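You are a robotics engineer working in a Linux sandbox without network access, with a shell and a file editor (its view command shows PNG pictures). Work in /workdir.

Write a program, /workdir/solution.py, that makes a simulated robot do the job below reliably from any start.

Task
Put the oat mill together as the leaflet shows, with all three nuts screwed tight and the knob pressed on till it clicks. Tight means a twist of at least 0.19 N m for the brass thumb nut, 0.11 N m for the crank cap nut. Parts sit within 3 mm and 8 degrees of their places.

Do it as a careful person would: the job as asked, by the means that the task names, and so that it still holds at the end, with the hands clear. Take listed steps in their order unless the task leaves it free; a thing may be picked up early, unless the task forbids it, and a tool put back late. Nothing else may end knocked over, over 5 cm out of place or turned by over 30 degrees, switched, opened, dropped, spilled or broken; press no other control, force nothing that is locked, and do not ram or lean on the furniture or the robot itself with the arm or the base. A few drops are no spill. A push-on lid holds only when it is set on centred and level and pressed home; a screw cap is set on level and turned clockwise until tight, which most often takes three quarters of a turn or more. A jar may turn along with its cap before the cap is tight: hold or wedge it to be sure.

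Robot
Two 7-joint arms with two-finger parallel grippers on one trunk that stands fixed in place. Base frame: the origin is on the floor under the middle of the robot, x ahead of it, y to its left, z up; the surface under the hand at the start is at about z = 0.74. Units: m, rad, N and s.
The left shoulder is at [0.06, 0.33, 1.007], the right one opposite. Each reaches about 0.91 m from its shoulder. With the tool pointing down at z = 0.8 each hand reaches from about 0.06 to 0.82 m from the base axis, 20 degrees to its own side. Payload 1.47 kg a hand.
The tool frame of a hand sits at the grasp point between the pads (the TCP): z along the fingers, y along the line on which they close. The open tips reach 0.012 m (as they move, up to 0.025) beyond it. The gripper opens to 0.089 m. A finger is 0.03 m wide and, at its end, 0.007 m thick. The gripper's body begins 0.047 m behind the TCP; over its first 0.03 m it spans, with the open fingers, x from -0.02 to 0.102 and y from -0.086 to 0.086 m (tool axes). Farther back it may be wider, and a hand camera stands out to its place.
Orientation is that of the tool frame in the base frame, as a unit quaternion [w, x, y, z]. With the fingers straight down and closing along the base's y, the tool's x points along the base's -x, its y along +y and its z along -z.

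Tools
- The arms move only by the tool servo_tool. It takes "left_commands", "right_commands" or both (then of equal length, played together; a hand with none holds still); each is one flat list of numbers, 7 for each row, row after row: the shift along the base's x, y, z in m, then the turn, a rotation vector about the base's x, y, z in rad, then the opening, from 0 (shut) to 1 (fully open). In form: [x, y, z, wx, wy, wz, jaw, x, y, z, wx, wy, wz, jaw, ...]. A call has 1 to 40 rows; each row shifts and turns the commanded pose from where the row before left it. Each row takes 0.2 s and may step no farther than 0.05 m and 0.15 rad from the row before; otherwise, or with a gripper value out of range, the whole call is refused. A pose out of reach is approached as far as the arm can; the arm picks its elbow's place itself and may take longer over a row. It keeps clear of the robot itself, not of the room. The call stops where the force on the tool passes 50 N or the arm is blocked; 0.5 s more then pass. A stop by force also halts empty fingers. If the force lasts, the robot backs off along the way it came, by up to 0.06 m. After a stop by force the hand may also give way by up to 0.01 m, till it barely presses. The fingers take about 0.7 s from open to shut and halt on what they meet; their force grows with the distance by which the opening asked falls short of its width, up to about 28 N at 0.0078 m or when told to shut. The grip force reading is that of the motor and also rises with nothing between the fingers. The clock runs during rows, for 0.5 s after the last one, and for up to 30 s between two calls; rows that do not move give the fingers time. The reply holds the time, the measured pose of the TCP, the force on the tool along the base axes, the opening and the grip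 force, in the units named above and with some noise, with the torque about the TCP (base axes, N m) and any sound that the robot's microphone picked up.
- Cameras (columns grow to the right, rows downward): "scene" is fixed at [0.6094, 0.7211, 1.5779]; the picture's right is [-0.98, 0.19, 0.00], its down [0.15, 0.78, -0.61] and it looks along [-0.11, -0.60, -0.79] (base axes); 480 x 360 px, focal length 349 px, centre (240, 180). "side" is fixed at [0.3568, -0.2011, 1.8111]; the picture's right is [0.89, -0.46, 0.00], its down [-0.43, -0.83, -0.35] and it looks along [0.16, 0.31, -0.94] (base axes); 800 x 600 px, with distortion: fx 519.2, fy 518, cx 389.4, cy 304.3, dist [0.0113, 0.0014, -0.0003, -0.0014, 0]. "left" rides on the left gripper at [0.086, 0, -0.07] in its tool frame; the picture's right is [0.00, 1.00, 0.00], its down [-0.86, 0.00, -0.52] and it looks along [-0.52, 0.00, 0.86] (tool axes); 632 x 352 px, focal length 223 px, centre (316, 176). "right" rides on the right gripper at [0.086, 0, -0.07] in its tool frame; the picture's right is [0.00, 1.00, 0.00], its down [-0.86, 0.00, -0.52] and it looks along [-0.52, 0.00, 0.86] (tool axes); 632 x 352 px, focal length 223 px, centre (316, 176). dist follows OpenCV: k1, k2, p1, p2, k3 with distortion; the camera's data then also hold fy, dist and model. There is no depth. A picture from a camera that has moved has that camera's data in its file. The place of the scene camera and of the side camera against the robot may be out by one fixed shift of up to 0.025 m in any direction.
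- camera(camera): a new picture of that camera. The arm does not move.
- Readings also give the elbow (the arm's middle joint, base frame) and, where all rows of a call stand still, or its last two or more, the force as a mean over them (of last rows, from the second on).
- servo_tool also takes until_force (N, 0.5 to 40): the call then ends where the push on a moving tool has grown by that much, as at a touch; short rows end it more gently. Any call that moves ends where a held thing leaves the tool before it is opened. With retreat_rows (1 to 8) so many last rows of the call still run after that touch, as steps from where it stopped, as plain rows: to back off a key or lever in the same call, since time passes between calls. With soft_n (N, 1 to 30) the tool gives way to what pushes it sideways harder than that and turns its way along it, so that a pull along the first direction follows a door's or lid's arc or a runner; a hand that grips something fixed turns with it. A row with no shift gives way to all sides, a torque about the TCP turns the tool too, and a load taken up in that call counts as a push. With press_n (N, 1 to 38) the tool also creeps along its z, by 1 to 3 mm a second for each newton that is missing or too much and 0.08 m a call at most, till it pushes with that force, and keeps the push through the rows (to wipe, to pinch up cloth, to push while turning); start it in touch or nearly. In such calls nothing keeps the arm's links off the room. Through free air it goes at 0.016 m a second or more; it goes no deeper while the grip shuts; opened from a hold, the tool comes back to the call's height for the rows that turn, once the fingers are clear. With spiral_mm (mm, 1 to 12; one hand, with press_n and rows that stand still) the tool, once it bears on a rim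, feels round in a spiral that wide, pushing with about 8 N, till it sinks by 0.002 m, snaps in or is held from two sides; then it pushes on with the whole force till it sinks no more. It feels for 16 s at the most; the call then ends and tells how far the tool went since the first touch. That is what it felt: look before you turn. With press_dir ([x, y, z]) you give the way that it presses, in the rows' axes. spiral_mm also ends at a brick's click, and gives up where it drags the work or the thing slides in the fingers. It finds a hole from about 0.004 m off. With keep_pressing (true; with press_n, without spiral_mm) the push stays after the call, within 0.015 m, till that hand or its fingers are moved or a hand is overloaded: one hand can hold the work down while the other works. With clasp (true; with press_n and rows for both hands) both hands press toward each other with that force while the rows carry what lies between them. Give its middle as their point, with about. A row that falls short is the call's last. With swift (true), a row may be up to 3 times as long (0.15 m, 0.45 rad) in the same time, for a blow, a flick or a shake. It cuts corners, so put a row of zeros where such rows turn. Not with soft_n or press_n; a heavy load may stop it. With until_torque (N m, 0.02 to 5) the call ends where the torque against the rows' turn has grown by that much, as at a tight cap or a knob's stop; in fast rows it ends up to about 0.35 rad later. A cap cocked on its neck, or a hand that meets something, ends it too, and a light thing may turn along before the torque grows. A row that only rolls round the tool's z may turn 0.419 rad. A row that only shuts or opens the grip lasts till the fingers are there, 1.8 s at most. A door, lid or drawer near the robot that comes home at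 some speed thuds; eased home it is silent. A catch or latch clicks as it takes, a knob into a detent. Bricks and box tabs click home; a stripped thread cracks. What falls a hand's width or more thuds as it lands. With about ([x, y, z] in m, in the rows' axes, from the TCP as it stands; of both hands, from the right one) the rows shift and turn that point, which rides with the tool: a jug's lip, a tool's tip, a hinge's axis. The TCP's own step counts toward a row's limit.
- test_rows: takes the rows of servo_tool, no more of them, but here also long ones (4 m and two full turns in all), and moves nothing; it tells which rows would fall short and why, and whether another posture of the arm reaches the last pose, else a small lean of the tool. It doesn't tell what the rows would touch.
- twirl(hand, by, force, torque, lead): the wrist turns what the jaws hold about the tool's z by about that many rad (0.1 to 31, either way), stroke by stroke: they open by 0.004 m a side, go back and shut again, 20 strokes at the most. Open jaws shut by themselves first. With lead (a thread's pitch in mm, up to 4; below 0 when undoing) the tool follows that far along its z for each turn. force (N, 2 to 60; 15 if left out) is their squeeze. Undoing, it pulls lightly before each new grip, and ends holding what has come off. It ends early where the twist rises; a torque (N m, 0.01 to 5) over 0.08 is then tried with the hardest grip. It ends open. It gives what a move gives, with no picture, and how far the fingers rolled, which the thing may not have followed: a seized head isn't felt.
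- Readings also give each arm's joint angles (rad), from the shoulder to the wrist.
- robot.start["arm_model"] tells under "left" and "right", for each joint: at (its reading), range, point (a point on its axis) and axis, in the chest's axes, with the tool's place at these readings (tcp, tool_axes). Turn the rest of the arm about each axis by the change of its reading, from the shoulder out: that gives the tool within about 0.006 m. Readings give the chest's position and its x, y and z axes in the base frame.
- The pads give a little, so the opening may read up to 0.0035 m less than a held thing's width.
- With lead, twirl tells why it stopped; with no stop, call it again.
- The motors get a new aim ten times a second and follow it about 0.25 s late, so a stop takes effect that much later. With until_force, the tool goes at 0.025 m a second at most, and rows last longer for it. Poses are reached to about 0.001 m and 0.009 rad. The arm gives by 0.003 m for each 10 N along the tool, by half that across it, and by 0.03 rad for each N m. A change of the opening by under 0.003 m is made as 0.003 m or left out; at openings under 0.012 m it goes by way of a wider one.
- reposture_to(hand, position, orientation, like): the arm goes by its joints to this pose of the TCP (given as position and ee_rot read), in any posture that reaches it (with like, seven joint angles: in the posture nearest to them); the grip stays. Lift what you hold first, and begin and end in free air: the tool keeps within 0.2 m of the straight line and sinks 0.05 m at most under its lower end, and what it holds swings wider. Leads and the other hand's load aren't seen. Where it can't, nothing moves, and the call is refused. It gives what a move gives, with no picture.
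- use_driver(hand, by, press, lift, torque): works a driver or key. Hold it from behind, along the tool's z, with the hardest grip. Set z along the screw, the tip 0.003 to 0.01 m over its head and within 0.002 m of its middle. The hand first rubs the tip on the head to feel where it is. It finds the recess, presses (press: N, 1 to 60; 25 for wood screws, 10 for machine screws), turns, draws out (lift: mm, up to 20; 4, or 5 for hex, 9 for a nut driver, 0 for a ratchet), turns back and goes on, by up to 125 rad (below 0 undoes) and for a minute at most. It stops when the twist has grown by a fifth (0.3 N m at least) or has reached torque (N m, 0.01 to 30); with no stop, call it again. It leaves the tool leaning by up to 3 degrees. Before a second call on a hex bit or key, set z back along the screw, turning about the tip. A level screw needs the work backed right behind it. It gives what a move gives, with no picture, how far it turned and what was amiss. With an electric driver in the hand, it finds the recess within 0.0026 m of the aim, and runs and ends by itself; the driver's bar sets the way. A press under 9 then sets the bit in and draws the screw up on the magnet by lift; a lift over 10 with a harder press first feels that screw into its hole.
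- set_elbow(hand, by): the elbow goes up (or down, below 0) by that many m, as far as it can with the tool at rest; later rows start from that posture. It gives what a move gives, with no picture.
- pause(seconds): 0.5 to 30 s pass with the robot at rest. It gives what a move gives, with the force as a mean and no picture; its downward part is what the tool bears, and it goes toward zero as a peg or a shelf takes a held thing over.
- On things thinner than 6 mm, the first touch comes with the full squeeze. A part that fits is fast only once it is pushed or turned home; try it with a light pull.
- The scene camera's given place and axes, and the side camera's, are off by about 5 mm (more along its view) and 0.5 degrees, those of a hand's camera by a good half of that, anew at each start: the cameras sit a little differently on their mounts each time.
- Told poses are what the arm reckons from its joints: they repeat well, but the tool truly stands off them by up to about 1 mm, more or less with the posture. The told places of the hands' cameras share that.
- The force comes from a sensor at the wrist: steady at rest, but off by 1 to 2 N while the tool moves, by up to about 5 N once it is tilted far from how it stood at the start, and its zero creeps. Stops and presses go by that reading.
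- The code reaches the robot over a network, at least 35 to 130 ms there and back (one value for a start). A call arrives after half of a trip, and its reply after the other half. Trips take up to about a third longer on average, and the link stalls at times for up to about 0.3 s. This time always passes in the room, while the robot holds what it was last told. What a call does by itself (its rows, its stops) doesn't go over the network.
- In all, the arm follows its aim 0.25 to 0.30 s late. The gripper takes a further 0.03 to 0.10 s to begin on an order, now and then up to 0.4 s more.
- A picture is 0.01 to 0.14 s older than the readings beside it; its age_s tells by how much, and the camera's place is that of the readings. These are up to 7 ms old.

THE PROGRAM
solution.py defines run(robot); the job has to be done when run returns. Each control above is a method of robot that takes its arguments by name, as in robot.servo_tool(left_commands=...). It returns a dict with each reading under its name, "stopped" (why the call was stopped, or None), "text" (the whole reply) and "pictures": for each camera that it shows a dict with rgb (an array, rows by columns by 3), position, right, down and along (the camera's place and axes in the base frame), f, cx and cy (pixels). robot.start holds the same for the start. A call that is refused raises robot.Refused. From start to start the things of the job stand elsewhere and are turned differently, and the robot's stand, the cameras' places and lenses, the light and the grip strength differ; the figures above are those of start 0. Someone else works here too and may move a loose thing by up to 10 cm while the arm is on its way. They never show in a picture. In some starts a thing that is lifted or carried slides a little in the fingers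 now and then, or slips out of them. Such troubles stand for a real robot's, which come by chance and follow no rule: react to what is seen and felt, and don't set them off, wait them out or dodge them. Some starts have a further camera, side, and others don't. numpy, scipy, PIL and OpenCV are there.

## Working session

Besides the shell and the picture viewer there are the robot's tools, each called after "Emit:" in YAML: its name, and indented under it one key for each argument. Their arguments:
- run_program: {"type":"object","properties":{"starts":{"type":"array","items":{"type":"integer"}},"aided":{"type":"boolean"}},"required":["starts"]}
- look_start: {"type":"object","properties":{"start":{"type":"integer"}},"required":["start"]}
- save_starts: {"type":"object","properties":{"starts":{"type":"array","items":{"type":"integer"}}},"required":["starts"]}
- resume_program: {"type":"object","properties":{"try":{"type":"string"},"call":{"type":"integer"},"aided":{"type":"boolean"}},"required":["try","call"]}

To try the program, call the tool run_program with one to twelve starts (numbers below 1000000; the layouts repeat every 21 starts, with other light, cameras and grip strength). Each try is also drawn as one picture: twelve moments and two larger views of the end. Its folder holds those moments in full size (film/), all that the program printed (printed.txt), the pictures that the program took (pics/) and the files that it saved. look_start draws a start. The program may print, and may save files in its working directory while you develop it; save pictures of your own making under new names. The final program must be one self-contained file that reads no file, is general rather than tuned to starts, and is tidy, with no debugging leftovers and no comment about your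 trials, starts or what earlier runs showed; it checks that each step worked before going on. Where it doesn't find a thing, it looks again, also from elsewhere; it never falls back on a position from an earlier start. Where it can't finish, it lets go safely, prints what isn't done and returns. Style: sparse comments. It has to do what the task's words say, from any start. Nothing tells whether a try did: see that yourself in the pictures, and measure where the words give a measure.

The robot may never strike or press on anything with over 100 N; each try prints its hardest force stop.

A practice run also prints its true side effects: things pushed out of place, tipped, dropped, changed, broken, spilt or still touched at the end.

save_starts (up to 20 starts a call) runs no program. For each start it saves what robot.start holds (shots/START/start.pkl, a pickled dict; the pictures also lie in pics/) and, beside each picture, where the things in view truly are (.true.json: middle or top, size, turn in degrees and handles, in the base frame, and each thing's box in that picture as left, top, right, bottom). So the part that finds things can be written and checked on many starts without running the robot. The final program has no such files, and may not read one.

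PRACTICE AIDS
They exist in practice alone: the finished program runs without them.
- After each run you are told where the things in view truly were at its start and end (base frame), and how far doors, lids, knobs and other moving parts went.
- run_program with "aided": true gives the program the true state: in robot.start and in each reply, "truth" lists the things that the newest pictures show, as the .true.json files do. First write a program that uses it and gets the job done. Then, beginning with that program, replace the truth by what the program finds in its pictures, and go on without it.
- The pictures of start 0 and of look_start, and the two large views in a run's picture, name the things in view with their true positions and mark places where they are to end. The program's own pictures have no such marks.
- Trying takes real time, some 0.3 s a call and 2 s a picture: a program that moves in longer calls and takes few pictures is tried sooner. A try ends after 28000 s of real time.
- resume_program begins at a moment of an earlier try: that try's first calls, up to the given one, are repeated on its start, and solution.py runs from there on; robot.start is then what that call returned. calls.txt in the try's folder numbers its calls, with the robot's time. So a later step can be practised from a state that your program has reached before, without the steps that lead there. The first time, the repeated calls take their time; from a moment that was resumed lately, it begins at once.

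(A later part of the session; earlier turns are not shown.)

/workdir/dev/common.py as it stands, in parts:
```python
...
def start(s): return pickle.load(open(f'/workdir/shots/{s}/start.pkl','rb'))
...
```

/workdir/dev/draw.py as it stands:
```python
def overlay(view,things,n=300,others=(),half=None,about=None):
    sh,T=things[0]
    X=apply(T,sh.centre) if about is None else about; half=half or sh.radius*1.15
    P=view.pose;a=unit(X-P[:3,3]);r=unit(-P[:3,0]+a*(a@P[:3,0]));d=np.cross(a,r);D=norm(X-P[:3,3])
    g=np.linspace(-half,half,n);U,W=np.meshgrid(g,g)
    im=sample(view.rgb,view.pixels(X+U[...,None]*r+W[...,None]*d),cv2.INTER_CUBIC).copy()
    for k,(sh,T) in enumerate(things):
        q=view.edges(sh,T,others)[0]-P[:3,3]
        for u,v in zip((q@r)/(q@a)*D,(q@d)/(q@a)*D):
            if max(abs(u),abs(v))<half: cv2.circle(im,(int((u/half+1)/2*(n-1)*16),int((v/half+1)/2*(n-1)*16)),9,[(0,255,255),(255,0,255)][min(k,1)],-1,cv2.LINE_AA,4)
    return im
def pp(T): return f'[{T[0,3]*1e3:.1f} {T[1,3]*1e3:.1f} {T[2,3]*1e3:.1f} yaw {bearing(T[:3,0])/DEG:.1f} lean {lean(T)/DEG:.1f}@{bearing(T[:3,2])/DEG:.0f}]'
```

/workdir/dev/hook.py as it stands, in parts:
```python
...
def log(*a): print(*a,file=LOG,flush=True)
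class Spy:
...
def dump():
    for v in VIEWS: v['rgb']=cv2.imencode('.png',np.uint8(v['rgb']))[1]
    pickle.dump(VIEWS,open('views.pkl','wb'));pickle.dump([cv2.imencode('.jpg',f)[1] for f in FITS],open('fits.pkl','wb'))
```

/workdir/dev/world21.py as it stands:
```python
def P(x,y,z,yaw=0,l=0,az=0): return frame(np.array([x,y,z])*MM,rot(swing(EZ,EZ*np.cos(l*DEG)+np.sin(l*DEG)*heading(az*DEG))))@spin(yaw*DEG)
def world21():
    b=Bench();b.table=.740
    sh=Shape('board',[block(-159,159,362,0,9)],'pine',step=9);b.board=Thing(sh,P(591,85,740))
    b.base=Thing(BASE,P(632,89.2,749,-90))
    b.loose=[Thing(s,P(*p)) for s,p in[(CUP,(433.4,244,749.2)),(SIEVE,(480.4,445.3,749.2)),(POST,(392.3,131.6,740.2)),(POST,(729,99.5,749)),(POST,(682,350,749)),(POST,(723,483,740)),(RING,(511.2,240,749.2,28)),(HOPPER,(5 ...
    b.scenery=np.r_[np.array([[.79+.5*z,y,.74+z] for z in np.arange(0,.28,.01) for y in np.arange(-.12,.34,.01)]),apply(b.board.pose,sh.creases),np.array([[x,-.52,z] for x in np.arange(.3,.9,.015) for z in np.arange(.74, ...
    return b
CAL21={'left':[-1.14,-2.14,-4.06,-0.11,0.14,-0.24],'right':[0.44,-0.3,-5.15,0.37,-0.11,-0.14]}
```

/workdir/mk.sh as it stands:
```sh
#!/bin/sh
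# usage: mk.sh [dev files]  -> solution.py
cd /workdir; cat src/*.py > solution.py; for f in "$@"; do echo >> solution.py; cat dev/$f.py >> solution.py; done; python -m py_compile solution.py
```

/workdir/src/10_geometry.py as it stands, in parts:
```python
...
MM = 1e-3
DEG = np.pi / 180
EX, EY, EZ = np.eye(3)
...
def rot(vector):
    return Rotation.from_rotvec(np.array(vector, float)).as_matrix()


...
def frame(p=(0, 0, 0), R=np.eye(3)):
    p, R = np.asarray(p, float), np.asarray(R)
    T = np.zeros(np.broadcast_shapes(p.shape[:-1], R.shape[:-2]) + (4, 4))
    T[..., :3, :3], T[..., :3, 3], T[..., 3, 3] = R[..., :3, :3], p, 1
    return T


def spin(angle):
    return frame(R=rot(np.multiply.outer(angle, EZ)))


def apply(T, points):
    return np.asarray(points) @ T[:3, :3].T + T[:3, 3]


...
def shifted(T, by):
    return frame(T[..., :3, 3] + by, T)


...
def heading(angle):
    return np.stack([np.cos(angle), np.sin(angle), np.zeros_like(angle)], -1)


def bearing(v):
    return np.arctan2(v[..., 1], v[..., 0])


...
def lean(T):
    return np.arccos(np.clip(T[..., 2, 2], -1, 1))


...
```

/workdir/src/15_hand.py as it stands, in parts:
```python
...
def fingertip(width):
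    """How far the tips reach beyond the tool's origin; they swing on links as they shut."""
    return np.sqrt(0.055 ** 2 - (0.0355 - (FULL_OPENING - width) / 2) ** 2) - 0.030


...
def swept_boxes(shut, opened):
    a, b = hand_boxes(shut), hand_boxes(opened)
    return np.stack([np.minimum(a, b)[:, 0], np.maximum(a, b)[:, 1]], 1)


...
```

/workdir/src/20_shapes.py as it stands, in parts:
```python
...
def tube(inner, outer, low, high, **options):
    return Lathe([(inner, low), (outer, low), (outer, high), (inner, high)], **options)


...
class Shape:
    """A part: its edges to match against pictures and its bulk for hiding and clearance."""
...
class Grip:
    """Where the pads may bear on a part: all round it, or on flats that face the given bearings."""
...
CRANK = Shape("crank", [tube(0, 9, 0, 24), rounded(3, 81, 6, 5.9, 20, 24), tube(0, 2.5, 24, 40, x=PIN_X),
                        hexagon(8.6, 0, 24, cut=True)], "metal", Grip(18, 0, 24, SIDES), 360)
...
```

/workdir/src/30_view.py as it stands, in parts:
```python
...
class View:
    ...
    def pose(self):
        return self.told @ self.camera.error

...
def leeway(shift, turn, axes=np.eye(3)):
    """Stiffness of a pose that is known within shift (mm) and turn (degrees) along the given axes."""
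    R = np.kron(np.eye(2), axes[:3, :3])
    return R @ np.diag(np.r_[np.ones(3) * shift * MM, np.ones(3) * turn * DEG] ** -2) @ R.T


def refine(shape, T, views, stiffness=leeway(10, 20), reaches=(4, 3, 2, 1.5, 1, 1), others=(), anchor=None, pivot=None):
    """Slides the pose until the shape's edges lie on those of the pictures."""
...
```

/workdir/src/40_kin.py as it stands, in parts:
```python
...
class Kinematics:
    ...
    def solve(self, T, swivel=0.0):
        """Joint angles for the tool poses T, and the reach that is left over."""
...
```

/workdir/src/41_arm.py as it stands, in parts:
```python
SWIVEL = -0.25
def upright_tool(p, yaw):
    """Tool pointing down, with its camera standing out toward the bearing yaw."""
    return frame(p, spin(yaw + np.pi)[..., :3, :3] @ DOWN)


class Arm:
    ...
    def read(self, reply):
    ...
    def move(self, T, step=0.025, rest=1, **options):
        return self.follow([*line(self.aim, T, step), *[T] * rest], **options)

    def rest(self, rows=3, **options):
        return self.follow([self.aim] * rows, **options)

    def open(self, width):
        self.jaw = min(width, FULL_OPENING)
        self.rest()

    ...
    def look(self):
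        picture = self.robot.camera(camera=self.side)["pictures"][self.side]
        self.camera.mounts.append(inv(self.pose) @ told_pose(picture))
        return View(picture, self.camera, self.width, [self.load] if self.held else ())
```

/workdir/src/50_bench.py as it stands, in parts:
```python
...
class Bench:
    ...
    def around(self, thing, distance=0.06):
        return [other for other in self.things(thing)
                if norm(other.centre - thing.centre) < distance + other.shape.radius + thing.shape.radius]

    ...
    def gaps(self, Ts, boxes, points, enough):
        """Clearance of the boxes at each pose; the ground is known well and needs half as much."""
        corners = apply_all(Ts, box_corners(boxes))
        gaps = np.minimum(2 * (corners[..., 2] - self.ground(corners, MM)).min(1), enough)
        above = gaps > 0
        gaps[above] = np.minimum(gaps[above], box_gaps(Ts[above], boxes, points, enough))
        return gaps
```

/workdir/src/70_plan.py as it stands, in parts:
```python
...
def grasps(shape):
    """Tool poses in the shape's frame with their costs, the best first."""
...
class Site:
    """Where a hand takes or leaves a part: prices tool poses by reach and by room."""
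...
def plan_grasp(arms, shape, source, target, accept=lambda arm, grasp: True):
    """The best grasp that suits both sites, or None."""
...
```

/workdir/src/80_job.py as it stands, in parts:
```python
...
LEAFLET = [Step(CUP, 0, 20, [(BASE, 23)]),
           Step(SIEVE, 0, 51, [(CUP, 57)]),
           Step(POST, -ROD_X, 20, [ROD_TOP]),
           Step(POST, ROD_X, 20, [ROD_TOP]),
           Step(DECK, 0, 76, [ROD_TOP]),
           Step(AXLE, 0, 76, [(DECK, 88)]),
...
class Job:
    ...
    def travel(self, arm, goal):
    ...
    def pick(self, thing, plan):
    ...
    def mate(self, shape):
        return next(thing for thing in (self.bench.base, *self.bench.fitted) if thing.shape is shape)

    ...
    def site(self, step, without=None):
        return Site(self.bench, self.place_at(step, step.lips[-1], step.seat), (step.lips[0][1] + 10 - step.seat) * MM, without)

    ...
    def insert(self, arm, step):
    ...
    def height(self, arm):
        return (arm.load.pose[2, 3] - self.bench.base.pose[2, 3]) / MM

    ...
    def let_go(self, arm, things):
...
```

```bash
cd /workdir; grep -E "STEP|HEIGHT|press_n|twirl|TROUBLE|plan|Error|Trouble" runs/014_start21/log.txt | sed 's/  */ /g' | cut -c1-400
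```

```text
STEP flour cup
plan 0.7427851693689963 left lean 1.478779324770585e-06
HEIGHT 20.521258291582356 want 20
STEP flour sieve
plan 3.414026686612768 left lean 8.537736562175269e-07
HEIGHT 51.03557795187374 want 51
STEP spacer post
plan 1.4603431821246358 right lean 30.0
HEIGHT 18.11975486474926 want 20
STEP spacer post
plan 1.4645526364651495 left lean 30.0
HEIGHT 20.434787895363236 want 20
STEP burr deck
plan 3.1486031026167227 left lean 0.0
HEIGHT 76.66649553444027 want 76
STEP axle
plan 0.7824010085759943 right lean 9.999999999999886
HEIGHT 77.84068505909791 want 76
STEP cone burr
plan 2.1057699546975464 right lean 24.99999999999997
HEIGHT 90.42884505812798 want 91
STEP ring burr
plan 6.778657130401771 left lean 50.0
HEIGHT 89.00301023224999 want 88
STEP hopper
plan 1.2367548884632498 left lean 24.99999999999997
HEIGHT 97.01289878805575 want 96
STEP spacer post
plan 0.6693353496296109 left lean 0.0
HEIGHT 88.76102652622485 want 88
STEP spacer post
plan 0.6729738554254711 left lean 0.0
HEIGHT 86.34598523027314 want 88
STEP bridge
plan 3.2079830281647634 left lean 4.999999999999915
HEIGHT 144.89242079190146 want 144
STEP thumb nut
plan 1.7781649700589723 left lean 0.0
HEIGHT 162.8488641923872 want 156
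 #423 701s l twirl {'by': 25, 'lead': 1, 'torque': 0.26599999999999996} -> [632. 156.1 937. ] F [-0.5 -0.7 -1. ] w38.4 {'fingers rolled': 19.199, 'strokes': 7} 
 #425 760s l twirl {'by': 25, 'lead': 1, 'torque': 0.26599999999999996} -> [631.9 156. 933.3] F [-0.4 -0.9 -1. ] w38.0 {'fingers rolled': 15.708, 'strokes': 6} 
 #427 785s l twirl {'by': 25, 'lead': 1, 'torque': 0.26599999999999996} -> [632.4 156.4 932.9] F [-0.4 -0.7 -1. ] w38.0 {'stopped': 'the twist at the wrist rose to the torque asked for', 'fingers rolled': 2.217, 'strokes': 3} 
STEP thumb nut
plan 1.7924024802251235 right lean 0.0
HEIGHT 162.40683771704556 want 156
 #457 883s r twirl {'by': 25, 'lead': 1, 'torque': 0.26599999999999996} -> [632.4 24.7 938.1] F [-0.4 -1. -0.6] w38.4 {'fingers rolled': 16.755, 'strokes': 6} 
 #459 943s r twirl {'by': 25, 'lead': 1, 'torque': 0.26599999999999996} -> [632.3 24.5 935.2] F [-0. -0.5 -0.6] w38.4 {'fingers rolled': 15.708, 'strokes': 6} 
 #461 977s r twirl {'by': 25, 'lead': 1, 'torque': 0.26599999999999996} -> [632.3 23.9 934.5] F [ 0. -0.4 -0.4] w38.4 {'stopped': 'the twist at the wrist rose to the torque asked for', 'fingers rolled': 5.393, 'strokes': 4} 
STEP crank
plan 0.8957517635601441 left lean 4.999999999999915
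HEIGHT 156.82343424991453 want 156
STEP cap nut
plan 5.6257015352635635 right lean 4.999999999999773
HEIGHT 186.89619969246885 want 180
 #525 1126s r twirl {'by': 25, 'lead': 1, 'torque': 0.154} -> [629.9 90.6 962.4] F [ 0. -0.4 -0.7] w36.1 {'fingers rolled': 18.151, 'strokes': 7} 
 #527 1196s r twirl {'by': 25, 'lead': 1, 'torque': 0.154} -> [630.2 91.5 961.3] F [ 0. -0.3 -0.7] w35.7 {'fingers rolled': 18.85, 'strokes': 7} 
 #529 1265s r twirl {'by': 25, 'lead': 1, 'torque': 0.154} -> [631.4 89.9 959.7] F [ 0.3 -0.3 -0.9] w36.1 {'fingers rolled': 18.85, 'strokes': 7} 
 #531 1334s r twirl {'by': 25, 'lead': 1, 'torque': 0.154} -> [630.8 90. 959.4] F [ 0.3 -0.2 -0.5] w35.7 {'fingers rolled': 17.68, 'strokes': 7} 
STEP knob
plan 2.739999876565193 right lean 50.0
HEIGHT 179.7498932451289 want 180
 #562 1382s r servo 10 [0. 0. 0.] {'press_n': 20, 'press_dir': [0, 0, -1]} -> [623.6 -3.5 950.9] F [-1.9 -1.4 13.8] w26.9 
```

```bash
cd /workdir; grep -B4 -A2 "STEP cap" runs/014_start21/log.txt | cut -c1-150; cat > dev/e3.py <<'E'

def run(robot):
    try: go(Spy(robot))
    except Exception: log(traceback.format_exc())
    dump()
PIN=Shape('pin',[tube(0,2.5,0,16)],'metal',Grip(5,1,16))
def go(robot):
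    log(list(robot.start.keys()))
    robot.start.setdefault('arm_model',MODEL)
    J=Job(robot);b=J.bench=world21();Lf,Rt=J.arms
    for a in J.arms:
        x=np.array(CAL21[a.side]);a.camera.error=frame(x[:3]*MM,rot(x[3:]*DEG))
    for st in LEAFLET[:15]:
        th=[t for t in b.loose if t.shape is st.shape][0];th.pose=J.site(st).pose;b.loose.remove(th);b.fitted.append(th)
    Lf.jaw=Lf.width;Lf.move(shifted(Lf.aim,.02*EZ))
    for st in LEAFLET[15:]:
        log('STEP',st.shape.name);th=[t for t in b.loose if t.shape is st.shape][0]
        p=plan_grasp(J.arms,st.shape,Site(b,th.pose,.03,th),J.site(st,th))
        log('plan',p.cost,p.arm.side,'lean',180-lean(p.grasp)/DEG);a=p.arm
        J.pick(th,p);J.insert(a,st);log('HEIGHT',J.height(a),'want',st.seat);a.look()
        th=J.let_go(a,b.fitted)
        th.pose=refine(th.shape,th.pose,[a.look()],leeway((2,2,.3),(.3,.3,1)),others=b.around(th))
        if st.torque:
            c=th.pose[:3,3];pin=J.mate(CRANK).pose@frame((.075,0,.024));site=Site(b,pin,.02)
            ring=heading(np.arange(0,6.28,.08))
            site.points=np.r_[site.points,np.concatenate([c+ring*r+z*EZ for z,r in[(z,.045) for z in np.arange(0,.04,.01)]+[(z,.085) for z in np.arange(.04,.08,.01)]+[(z,.135) for z in np.arange(.07,.18,.01)]+[(z,.15) for z in np.arange(.18,.4,.01)]])]
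            h=plan_grasp([Rt],PIN,site,site);T=pin@h.grasp;log('hold',h.cost,pp(T))
            Rt.open(.02);J.travel(Rt,T@frame(-.03*EZ));Rt.move(T,.004,until_force=5);Rt.open(0);Rt.look();Rt.parking,pk=Rt.pose,Rt.parking
            Lf.open(.036);T=upright_tool(c+EZ*.027,bearing(c-Lf.shoulder)+2.4);J.travel(Lf,T);Lf.look()
            for i in range(5):
                r=Lf.read(robot.twirl(hand='left',by=25,lead=1,torque=st.torque*1.5));Lf.look();log(r['right_contact_force'],r['left_torque'],Lf.joints)
                if r['stopped']: break
            Lf.aim=Lf.pose;J.travel(Lf,Lf.parking);Rt.parking=pk;Rt.open(.02);Rt.move(Rt.aim@frame(-.03*EZ));Rt.look()
        else:
            a.open(0);c=th.pose[:3,3];T=upright_tool(c+EZ*.07,bearing(c-a.shoulder))@frame(EZ*.025)@frame(R=rot(EY*.15))@frame(-EZ*.025);J.travel(a,T);a.look()
            a.move(shifted(T,-.015*EZ),.001,until_force=3)
            for f in(5,10,15,20,25,30,36):
                a.rest(6,press_n=f,press_dir=[0,0,-1])
                if 'heard' in a.reply: break
            a.rest(6,press_n=f,press_dir=[0,0,-1])
            a.move(T);a.look();J.travel(a,a.parking)
E
cd dev; python -c "
from common import *
print('MODEL=',json.dumps(start(0)['arm_model'],default=lambda a:a.tolist()))" >> world21.py; cd ..; ./mk.sh draw hook world21 e3
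```

```text
HEIGHT 156.82343424991453 want 156
  #496 1021s l servo 3 [0. 0. 0.]  -> [631.8  92.3 935.2] F [-0.4 -0.5 -0.9] w27.1  
  #497 1022s l servo 5 [ 0.  0. 30.]  -> [631.8  91.9 965. ] F [-0.2 -0.4 -1. ] w27.1  
  fit101 go crank v[129] [630.9 88.0 905.1 yaw -89.3 lean 0.1@92] moved [-0.7 -1.8  0.1] [ 0.  -0.   0.6] ag 0.44
STEP cap nut
plan 5.6257015352635635 right lean 4.999999999999773
  #499 1033s r servo 3 [0. 0. 0.]  -> [ 359.8 -290.3 1086.8] F [ 0.  -0.3 -0.5] w40.5  
```

Emit:
resume_program:
  try: "014_start21"
  call: 497

```text
start 21: the program crashed; ended at 1022 s after 0 calls; force stops 0; side effects: none; picture: runs/015_start21/film.png
truly, at the start (base frame, m): flour cup middle [0.434, 0.244, 0.767], turned 93.0 degrees; flour sieve middle [0.481, 0.445, 0.758], turned 94.0 degrees; spacer post middle [0.393, 0.132, 0.768], turned 20.0 degrees; spacer post middle [0.723, 0.483, 0.768], turned 167.0 degrees; spacer post middle [0.682, 0.35, 0.777], turned -90.0 degrees; spacer post middle [0.729, 0.1, 0.777], turned 131.0 degrees; burr deck middle [0.477, 0.034, 0.759], turned -149.0 degrees; mill axle middle [0.682, -0.075, 0.806], turned -90.0 degrees; cone burr middle [0.723, -0.264, 0.763], turned -174.0 degrees; ring burr middle [0.512, 0.24, 0.76], turned 28.0 degrees; mill hopper middle [0.556, 0.467, 0.767], turned -4.0 degrees; mill bridge middle [0.414, -0.131, 0.752], turned 98.0 degrees; mill crank middle [0.484, -0.219, 0.761], turned -90.0 degrees; brass thumb nut middle [0.482, 0.177, 0.757], turned 74.0 degrees; brass thumb nut middle [0.733, -0.145, 0.757], turned -73.0 degrees; crank cap nut middle [0.592, -0.215, 0.758], turned -90.0 degrees
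truly, at the end (base frame, m): flour cup middle [0.632, 0.09, 0.787], turned 172.0 degrees; flour sieve middle [0.632, 0.09, 0.809], turned 138.0 degrees; spacer post middle [0.632, 0.156, 0.797], turned -80.0 degrees; spacer post middle [0.632, 0.024, 0.865], turned -23.0 degrees; spacer post middle [0.632, 0.156, 0.865], turned -90.0 degrees; spacer post middle [0.632, 0.024, 0.797], turned -116.0 degrees; burr deck middle [0.632, 0.09, 0.835], turned 90.0 degrees; mill axle middle [0.632, 0.09, 0.882], turned -30.0 degrees; cone burr middle [0.632, 0.09, 0.854], turned 90.0 degrees; ring burr middle [0.632, 0.09, 0.848], turned 91.0 degrees; mill hopper middle [0.632, 0.09, 0.866], turned -32.0 degrees; mill bridge middle [0.632, 0.09, 0.899], turned -90.0 degrees; mill crank middle [0.632, 0.052, 0.924], turned -90.0 degrees; brass thumb nut middle [0.632, 0.156, 0.913], turned -22.0 degrees; brass thumb nut middle [0.632, 0.024, 0.913], turned 110.0 degrees; crank cap nut middle [0.592, -0.215, 0.758], turned -90.0 degrees
))
          ~~~~~~~~~~~~~~^^^^^^^^^^^^^^^
  File "<frozen runpy>", line 294, in run_path
  File "<frozen runpy>", line 98, in _run_module_code
  File "<frozen runpy>", line 88, in _run_code
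  File "solution.py", line 1067, in <module>
    MODEL= {"left": {"at": [1.44723, -0.67719, -0.84177, 2.16229, -0.49079, 1.48231, -2.36544], "range": [[-3.05433, 3.05433], [-2.02458, 2.05949], [-3.05433, 3.05433], [-0.05236, 3.15905], [-3.05433, 3.05433], [-1.65806, 3.10669], [-3.05433, 3.05433]], "point": [[0.06, 0.33, 0.0], [0.06, 0.33, 0.0], [0.0374, 0.5122, 0.2283], [0.0796, 0.49, 0.2503], [0.3527, 0.2726, 0.2883], [0.3527, 0.2726, 0.2883], [0.4071, 0.2195, 0.1913]], "axis": [[0.0, 0.0, -1.0], [0.9924, 0.1232, 0.0], [0.0772, -0.6219, -0.7793], [0.5895, 0.6589, -0.4674], [-0.7106, 0.6981, 0.088], [0.701, 0.7132, 0.0025], [-0.002, -0.0014, 1.0]], "slides": [false, false, false, false, false, false, false], "tcp": [0.4074, 0.2197, 0.0415], "tool_axes": [[-1.0, 0.0007, -0.002], [0.0007, 1.0, 0.0014], [0.002, 0.0014, -1.0]]}, "right": {"at": [0.70407, -0.22602, -0.03718, 1.89857, -0.00838, 1.46869, -2.47226], "range": [[-3.05433, 3.05433], [-2.02458, 2.05949], [-3.05433, 3.05433], [-0.05236, 3.15905], [-3.05433, 3.05433], [-1.65806, 3.10669], [-3.05433, 3.05433]], "point": [[0.06, -0.33, 0.0], [0.06, -0.33, 0.0], [0.01, -0.3725, 0.2856], [0.0502, -0.3409, 0.2973], [0.3242, -0.1253, 0.3395], [0.3242, -0.1253, 0.3395], [0.3838, -0.0782, 0.2425]], "axis": [[0.0, 0.0, 1.0], [-0.6473, 0.7623, 0.0], [-0.1708, -0.145, 0.9746], [-0.6192, 0.7852, 0.0083], [0.7806, 0.6166, -0.1018], [-0.6198, 0.7847, 0.0], [0.0, 0.0001, -1.0]], "slides": [false, false, false, false, false, false, false], "tcp": [0.3838, -0.0782, 0.0927], "tool_axes": [[-1.0, 0.0008, 0.0], [0.0008, 1.0, 0.0001], [0.0, 0.0001, -1.0]]}}
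                                                                                                                                                                                                                                                                                                                                                                                                                                                                                                                                                                                                                                               ^^^^^
NameError: name 'false' is not defined. Did you mean: 'False'?
```

```bash
cd /workdir; grep -E "STEP|HEIGHT|press_n|twirl|TROUBLE|plan|Error|Trouble|fit|hold|^\[|stopped|line" runs/015*/log.txt | sed 's/  */ /g' | cut -c1-250
```

```text
(no output)
```

```bash
cd /workdir; sed -i 's/false/False/g' dev/world21.py; ./mk.sh draw hook world21 e3
```

```text
(no output)
```

Emit:
resume_program:
  try: "014_start21"
  call: 497

```text
start 21: the program ran to its end; ended at 1067 s after 30 calls; force stops 0; side effects: none; picture: runs/016_start21/film.png
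truly, at the start (base frame, m): flour cup middle [0.434, 0.244, 0.767], turned 93.0 degrees; flour sieve middle [0.481, 0.445, 0.758], turned 94.0 degrees; spacer post middle [0.393, 0.132, 0.768], turned 20.0 degrees; spacer post middle [0.723, 0.483, 0.768], turned 167.0 degrees; spacer post middle [0.682, 0.35, 0.777], turned -90.0 degrees; spacer post middle [0.729, 0.1, 0.777], turned 131.0 degrees; burr deck middle [0.477, 0.034, 0.759], turned -149.0 degrees; mill axle middle [0.682, -0.075, 0.806], turned -90.0 degrees; cone burr middle [0.723, -0.264, 0.763], turned -174.0 degrees; ring burr middle [0.512, 0.24, 0.76], turned 28.0 degrees; mill hopper middle [0.556, 0.467, 0.767], turned -4.0 degrees; mill bridge middle [0.414, -0.131, 0.752], turned 98.0 degrees; mill crank middle [0.484, -0.219, 0.761], turned -90.0 degrees; brass thumb nut middle [0.482, 0.177, 0.757], turned 74.0 degrees; brass thumb nut middle [0.733, -0.145, 0.757], turned -73.0 degrees; crank cap nut middle [0.592, -0.215, 0.758], turned -90.0 degrees
truly, at the end (base frame, m): flour cup middle [0.632, 0.09, 0.787], turned 172.0 degrees; flour sieve middle [0.632, 0.09, 0.809], turned 138.0 degrees; spacer post middle [0.632, 0.024, 0.865], turned -23.0 degrees; spacer post middle [0.632, 0.156, 0.865], turned -90.0 degrees; spacer post middle [0.632, 0.024, 0.797], turned -116.0 degrees; burr deck middle [0.632, 0.09, 0.835], turned 90.0 degrees; mill axle middle [0.632, 0.09, 0.882], turned -30.0 degrees; cone burr middle [0.632, 0.09, 0.854], turned 86.0 degrees; ring burr middle [0.632, 0.09, 0.848], turned 91.0 degrees; mill hopper middle [0.632, 0.09, 0.866], turned -32.0 degrees; mill bridge middle [0.632, 0.09, 0.899], turned -90.0 degrees; mill crank middle [0.632, 0.052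, 0.924], turned -90.0 degrees; brass thumb nut middle [0.632, 0.156, 0.913], turned -22.0 degrees; brass thumb nut middle [0.632, 0.024, 0.913], turned 110.0 degrees; crank cap nut middle [0.632, 0.09, 0.944], turned -149.0 degrees; crank knob middle [0.538, -0.357, 0.753], turned -119.0 degrees
```

```bash
cd /workdir; grep -E "STEP|HEIGHT|press_n|twirl|TROUBLE|plan|Error|Trouble|fit|hold|^\[|stopped|line" runs/016*/log.txt | sed 's/  */ /g' | cut -c1-250
```

```text
['stopped', 'text', 't', 'left_position', 'left_ee_rot', 'left_contact_force', 'left_torque', 'left_width', 'left_grasp_force', 'left_joint angles', 'left_elbow', 'right_position', 'right_ee_rot', 'right_contact_force', 'right_torque', 'right_width',
STEP cap nut
plan 4.725981768290679 right lean 9.999999999999972
 fit0 pick cap nut v[0] [591.9 -216.3 749.0 yaw -0.0 lean 0.0@-42] moved [-0.2 -0.6 -0. ] [ 0. 0. -0.] ag 0.74
 fit1 pick cap nut v[0, 1] [592.1 -216.3 749.0 yaw -0.0 lean 0.0@-51] moved [ 0.2 -0. 0. ] [ 0. 0. -0.] ag 0.54
 fit2 check_load cap nut v[2] [-9.2 0.2 28.0 yaw 89.9 lean 169.9@0] moved [-0.1 0.2 -0. ] [ 0. -0. 0.] ag 0.53
 fit3 check_load cap nut v[4, 5] [-9.1 0.4 28.0 yaw 89.9 lean 169.9@0] moved [0. 0.2 0. ] [ 0. -0. -0.] ag 0.44
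 fit4 insert axle v[3, 4, 5] [632.1 89.2 825.0 yaw -90.0 lean 0.3@-104] moved [-0. -0.3 0. ] [ 0.3 -0.1 0. ] ag -0.02
 #26 1064s r servo 15 [ 0. 0. -12.6] {'until_force': 4} -> [635.6 91.2 964.4] F [ 0.3 -0.1 0. ] w23.7 {'stopped': "stopped in row 12 (right hand): touch; the commanded pose now lies on the row's line, as far along as the tool got"} 
HEIGHT 186.20800041590934 want 180
 fit5 go cap nut v[7] [632.1 88.7 935.2 yaw -64.9 lean 0.1@16] moved [ 0.1 -0.4 -0. ] [-0. -0. 0.] ag 0.66
 File "solution.py", line 1071, in run
 File "solution.py", line 1095, in go
 h=plan_grasp([Rt],PIN,site,site);T=pin@h.grasp;log('hold',h.cost,pp(T))
AttributeError: 'NoneType' object has no attribute 'grasp'
```

```bash
cd /workdir/dev; cat > q.py <<'E'
from lib import *
exec(open('world21.py').read())
class R: start=start(0)
J=Job(R);A=J.arms
b=J.bench=world21()
for st in LEAFLET[:16]:
    th=[t for t in b.loose if t.shape is st.shape][0];th.pose=J.site(st).pose;b.loose.remove(th);b.fitted.append(th)
PIN=Shape('pin',[tube(0,2.5,0,16)],'metal',Grip(5,1,16))
c=th.pose[:3,3];pin=J.mate(CRANK).pose@frame((.075,0,.024));site=Site(b,pin,.02)
ring=heading(np.arange(0,6.28,.08))
site.points=np.r_[site.points,np.concatenate([c+ring*r+z*EZ for z,r in[(z,.045) for z in np.arange(0,.04,.01)]+[(z,.085) for z in np.arange(.04,.08,.01)]+[(z,.135) for z in np.arange(.07,.18,.01)]+[(z,.15) for z in np.arange(.18,.4,.01)]])]
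print(len(grasps(PIN)))
seen=set()
for cst,g in grasps(PIN):
    sp=spin(PIN.grip.yaws)@g;bx=swept_boxes(.005,.014);pt=round(np.arcsin(g[2,0].clip(-1,1))/DEG)
    if pt in seen: continue
    gp=b.gaps(site.pose@sp,bx,site.points,.007)
    if gp.max()>.0015:
        seen.add(pt);ok=gp>.0015
        print(round(cst,2),pt,(apply(g,EZ*fingertip(.005))*1e3).round(1),(bearing((site.pose@sp)[ok][:,:3,2])/DEG).round());print(A[1].kinematics.solve((site.pose@sp)[ok],SWIVEL)[0][:,3:].round(2)[::2])
E
python q.py
```

```text
1025
```

```bash
cd /workdir/dev; sed -i 's/Grip(5,1,16)/Grip(12,1,16)/;s/swept_boxes(.005,.014)/swept_boxes(.012,.021)/' q.py e3.py; python q.py
```

```text
1020
1.85 90 [-3.7  0.  17. ] [ 40.  50.  60.  70.  80.  90. 100. 110. 120. 130.]
[[ 2.22  2.92  1.06 -2.78]
 [ 2.13  2.41  1.29 -2.57]
 [ 1.86  2.01  1.53 -2.42]
 [ 1.43  1.73  1.77 -2.27]
 [ 0.4   1.7   2.01 -1.87]]
2.16 80 [-7.7  0.  17.1] [90.]
[[ 1.67  1.73  1.5  -2.27]]
```

```bash
cd /workdir && ls -la . src dev && cat mk.sh && wc -l src/*.py dev/*.py
```

```text
.:
total 104
drwxr-xr-x 11 agent agent  4096 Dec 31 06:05 .
drwxr-xr-x 22 root  root   4096 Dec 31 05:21 ..
drwx------  3 agent agent  4096 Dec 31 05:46 .config
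drwxr-xr-x  2 agent agent  4096 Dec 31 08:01 __pycache__
drwxr-xr-x  2 agent agent  4096 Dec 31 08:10 dev
-rwxr-xr-x  1 agent agent   202 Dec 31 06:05 mk.sh
drwxr-xr-x  2 agent agent  4096 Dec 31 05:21 pics
drwxr-xr-x 21 agent agent  4096 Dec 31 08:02 runs
drwxr-xr-x 25 agent agent  4096 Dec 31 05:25 shots
-rw-r--r--  1 agent agent 52702 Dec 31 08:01 solution.py
drwxr-xr-x  2 agent agent  4096 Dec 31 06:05 src
drwxr-xr-x  3 agent agent  4096 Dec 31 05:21 start0
drwxr-xr-x  2 agent agent  4096 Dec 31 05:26 v

dev:
total 84
drwxr-xr-x  2 agent agent 4096 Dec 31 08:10 .
drwxr-xr-x 11 agent agent 4096 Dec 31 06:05 ..
-rw-r--r--  1 agent agent 1866 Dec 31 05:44 ba.py
-rw-r--r--  1 agent agent 2251 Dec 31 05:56 ba2.py
-rw-r--r--  1 agent agent 2713 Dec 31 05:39 common.py
-rw-r--r--  1 agent agent  878 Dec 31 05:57 draw.py
-rw-r--r--  1 agent agent 1802 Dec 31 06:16 e1.py
-rw-r--r--  1 agent agent  824 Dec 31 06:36 e2.py
-rw-r--r--  1 agent agent 2651 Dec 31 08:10 e3.py
-rw-r--r--  1 agent agent  232 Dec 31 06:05 ed.py
-rw-r--r--  1 agent agent 1669 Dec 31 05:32 explib.py
-rw-r--r--  1 agent agent 1439 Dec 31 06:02 f1.py
-rw-r--r--  1 agent agent  285 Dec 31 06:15 fits.py
-rw-r--r--  1 agent agent 2737 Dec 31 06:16 hook.py
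-rw-r--r--  1 agent agent 1506 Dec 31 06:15 lib.py
-rw-r--r--  1 agent agent 1163 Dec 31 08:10 q.py
-rw-r--r--  1 agent agent 2106 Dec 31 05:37 t1.py
-rw-r--r--  1 agent agent 1759 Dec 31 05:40 t2.py
-rw-r--r--  1 agent agent 2633 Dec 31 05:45 t3.py
-rw-r--r--  1 agent agent  299 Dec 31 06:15 vs.py
-rw-r--r--  1 agent agent 2761 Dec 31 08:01 world21.py

src:
total 68
drwxr-xr-x  2 agent agent  4096 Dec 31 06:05 .
drwxr-xr-x 11 agent agent  4096 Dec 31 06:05 ..
-rw-r--r--  1 agent agent  2383 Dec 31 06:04 10_geometry.py
-rw-r--r--  1 agent agent  2370 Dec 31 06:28 15_hand.py
-rw-r--r--  1 agent agent 10341 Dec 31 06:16 20_shapes.py
-rw-r--r--  1 agent agent  6722 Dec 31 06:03 30_view.py
-rw-r--r--  1 agent agent  2589 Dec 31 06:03 40_kin.py
-rw-r--r--  1 agent agent  4718 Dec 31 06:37 41_arm.py
-rw-r--r--  1 agent agent  1362 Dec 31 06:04 50_bench.py
-rw-r--r--  1 agent agent  3848 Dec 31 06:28 70_plan.py
-rw-r--r--  1 agent agent  9339 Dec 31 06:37 80_job.py
#!/bin/sh
# usage: mk.sh [dev files]  -> solution.py
cd /workdir; cat src/*.py > solution.py; for f in "$@"; do echo >> solution.py; cat dev/$f.py >> solution.py; done; python -m py_compile solution.py
  101 src/10_geometry.py
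   51 src/15_hand.py
  198 src/20_shapes.py
  166 src/30_view.py
   51 src/40_kin.py
  108 src/41_arm.py
   33 src/50_bench.py
   89 src/70_plan.py
  199 src/80_job.py
   29 dev/ba.py
   35 dev/ba2.py
   44 dev/common.py
   12 dev/draw.py
   32 dev/e1.py
   11 dev/e2.py
   41 dev/e3.py
    7 dev/ed.py
   33 dev/explib.py
   17 dev/f1.py
    5 dev/fits.py
   46 dev/hook.py
   27 dev/lib.py
   20 dev/q.py
   35 dev/t1.py
   30 dev/t2.py
   37 dev/t3.py
    5 dev/vs.py
   10 dev/world21.py
 1472 total
```

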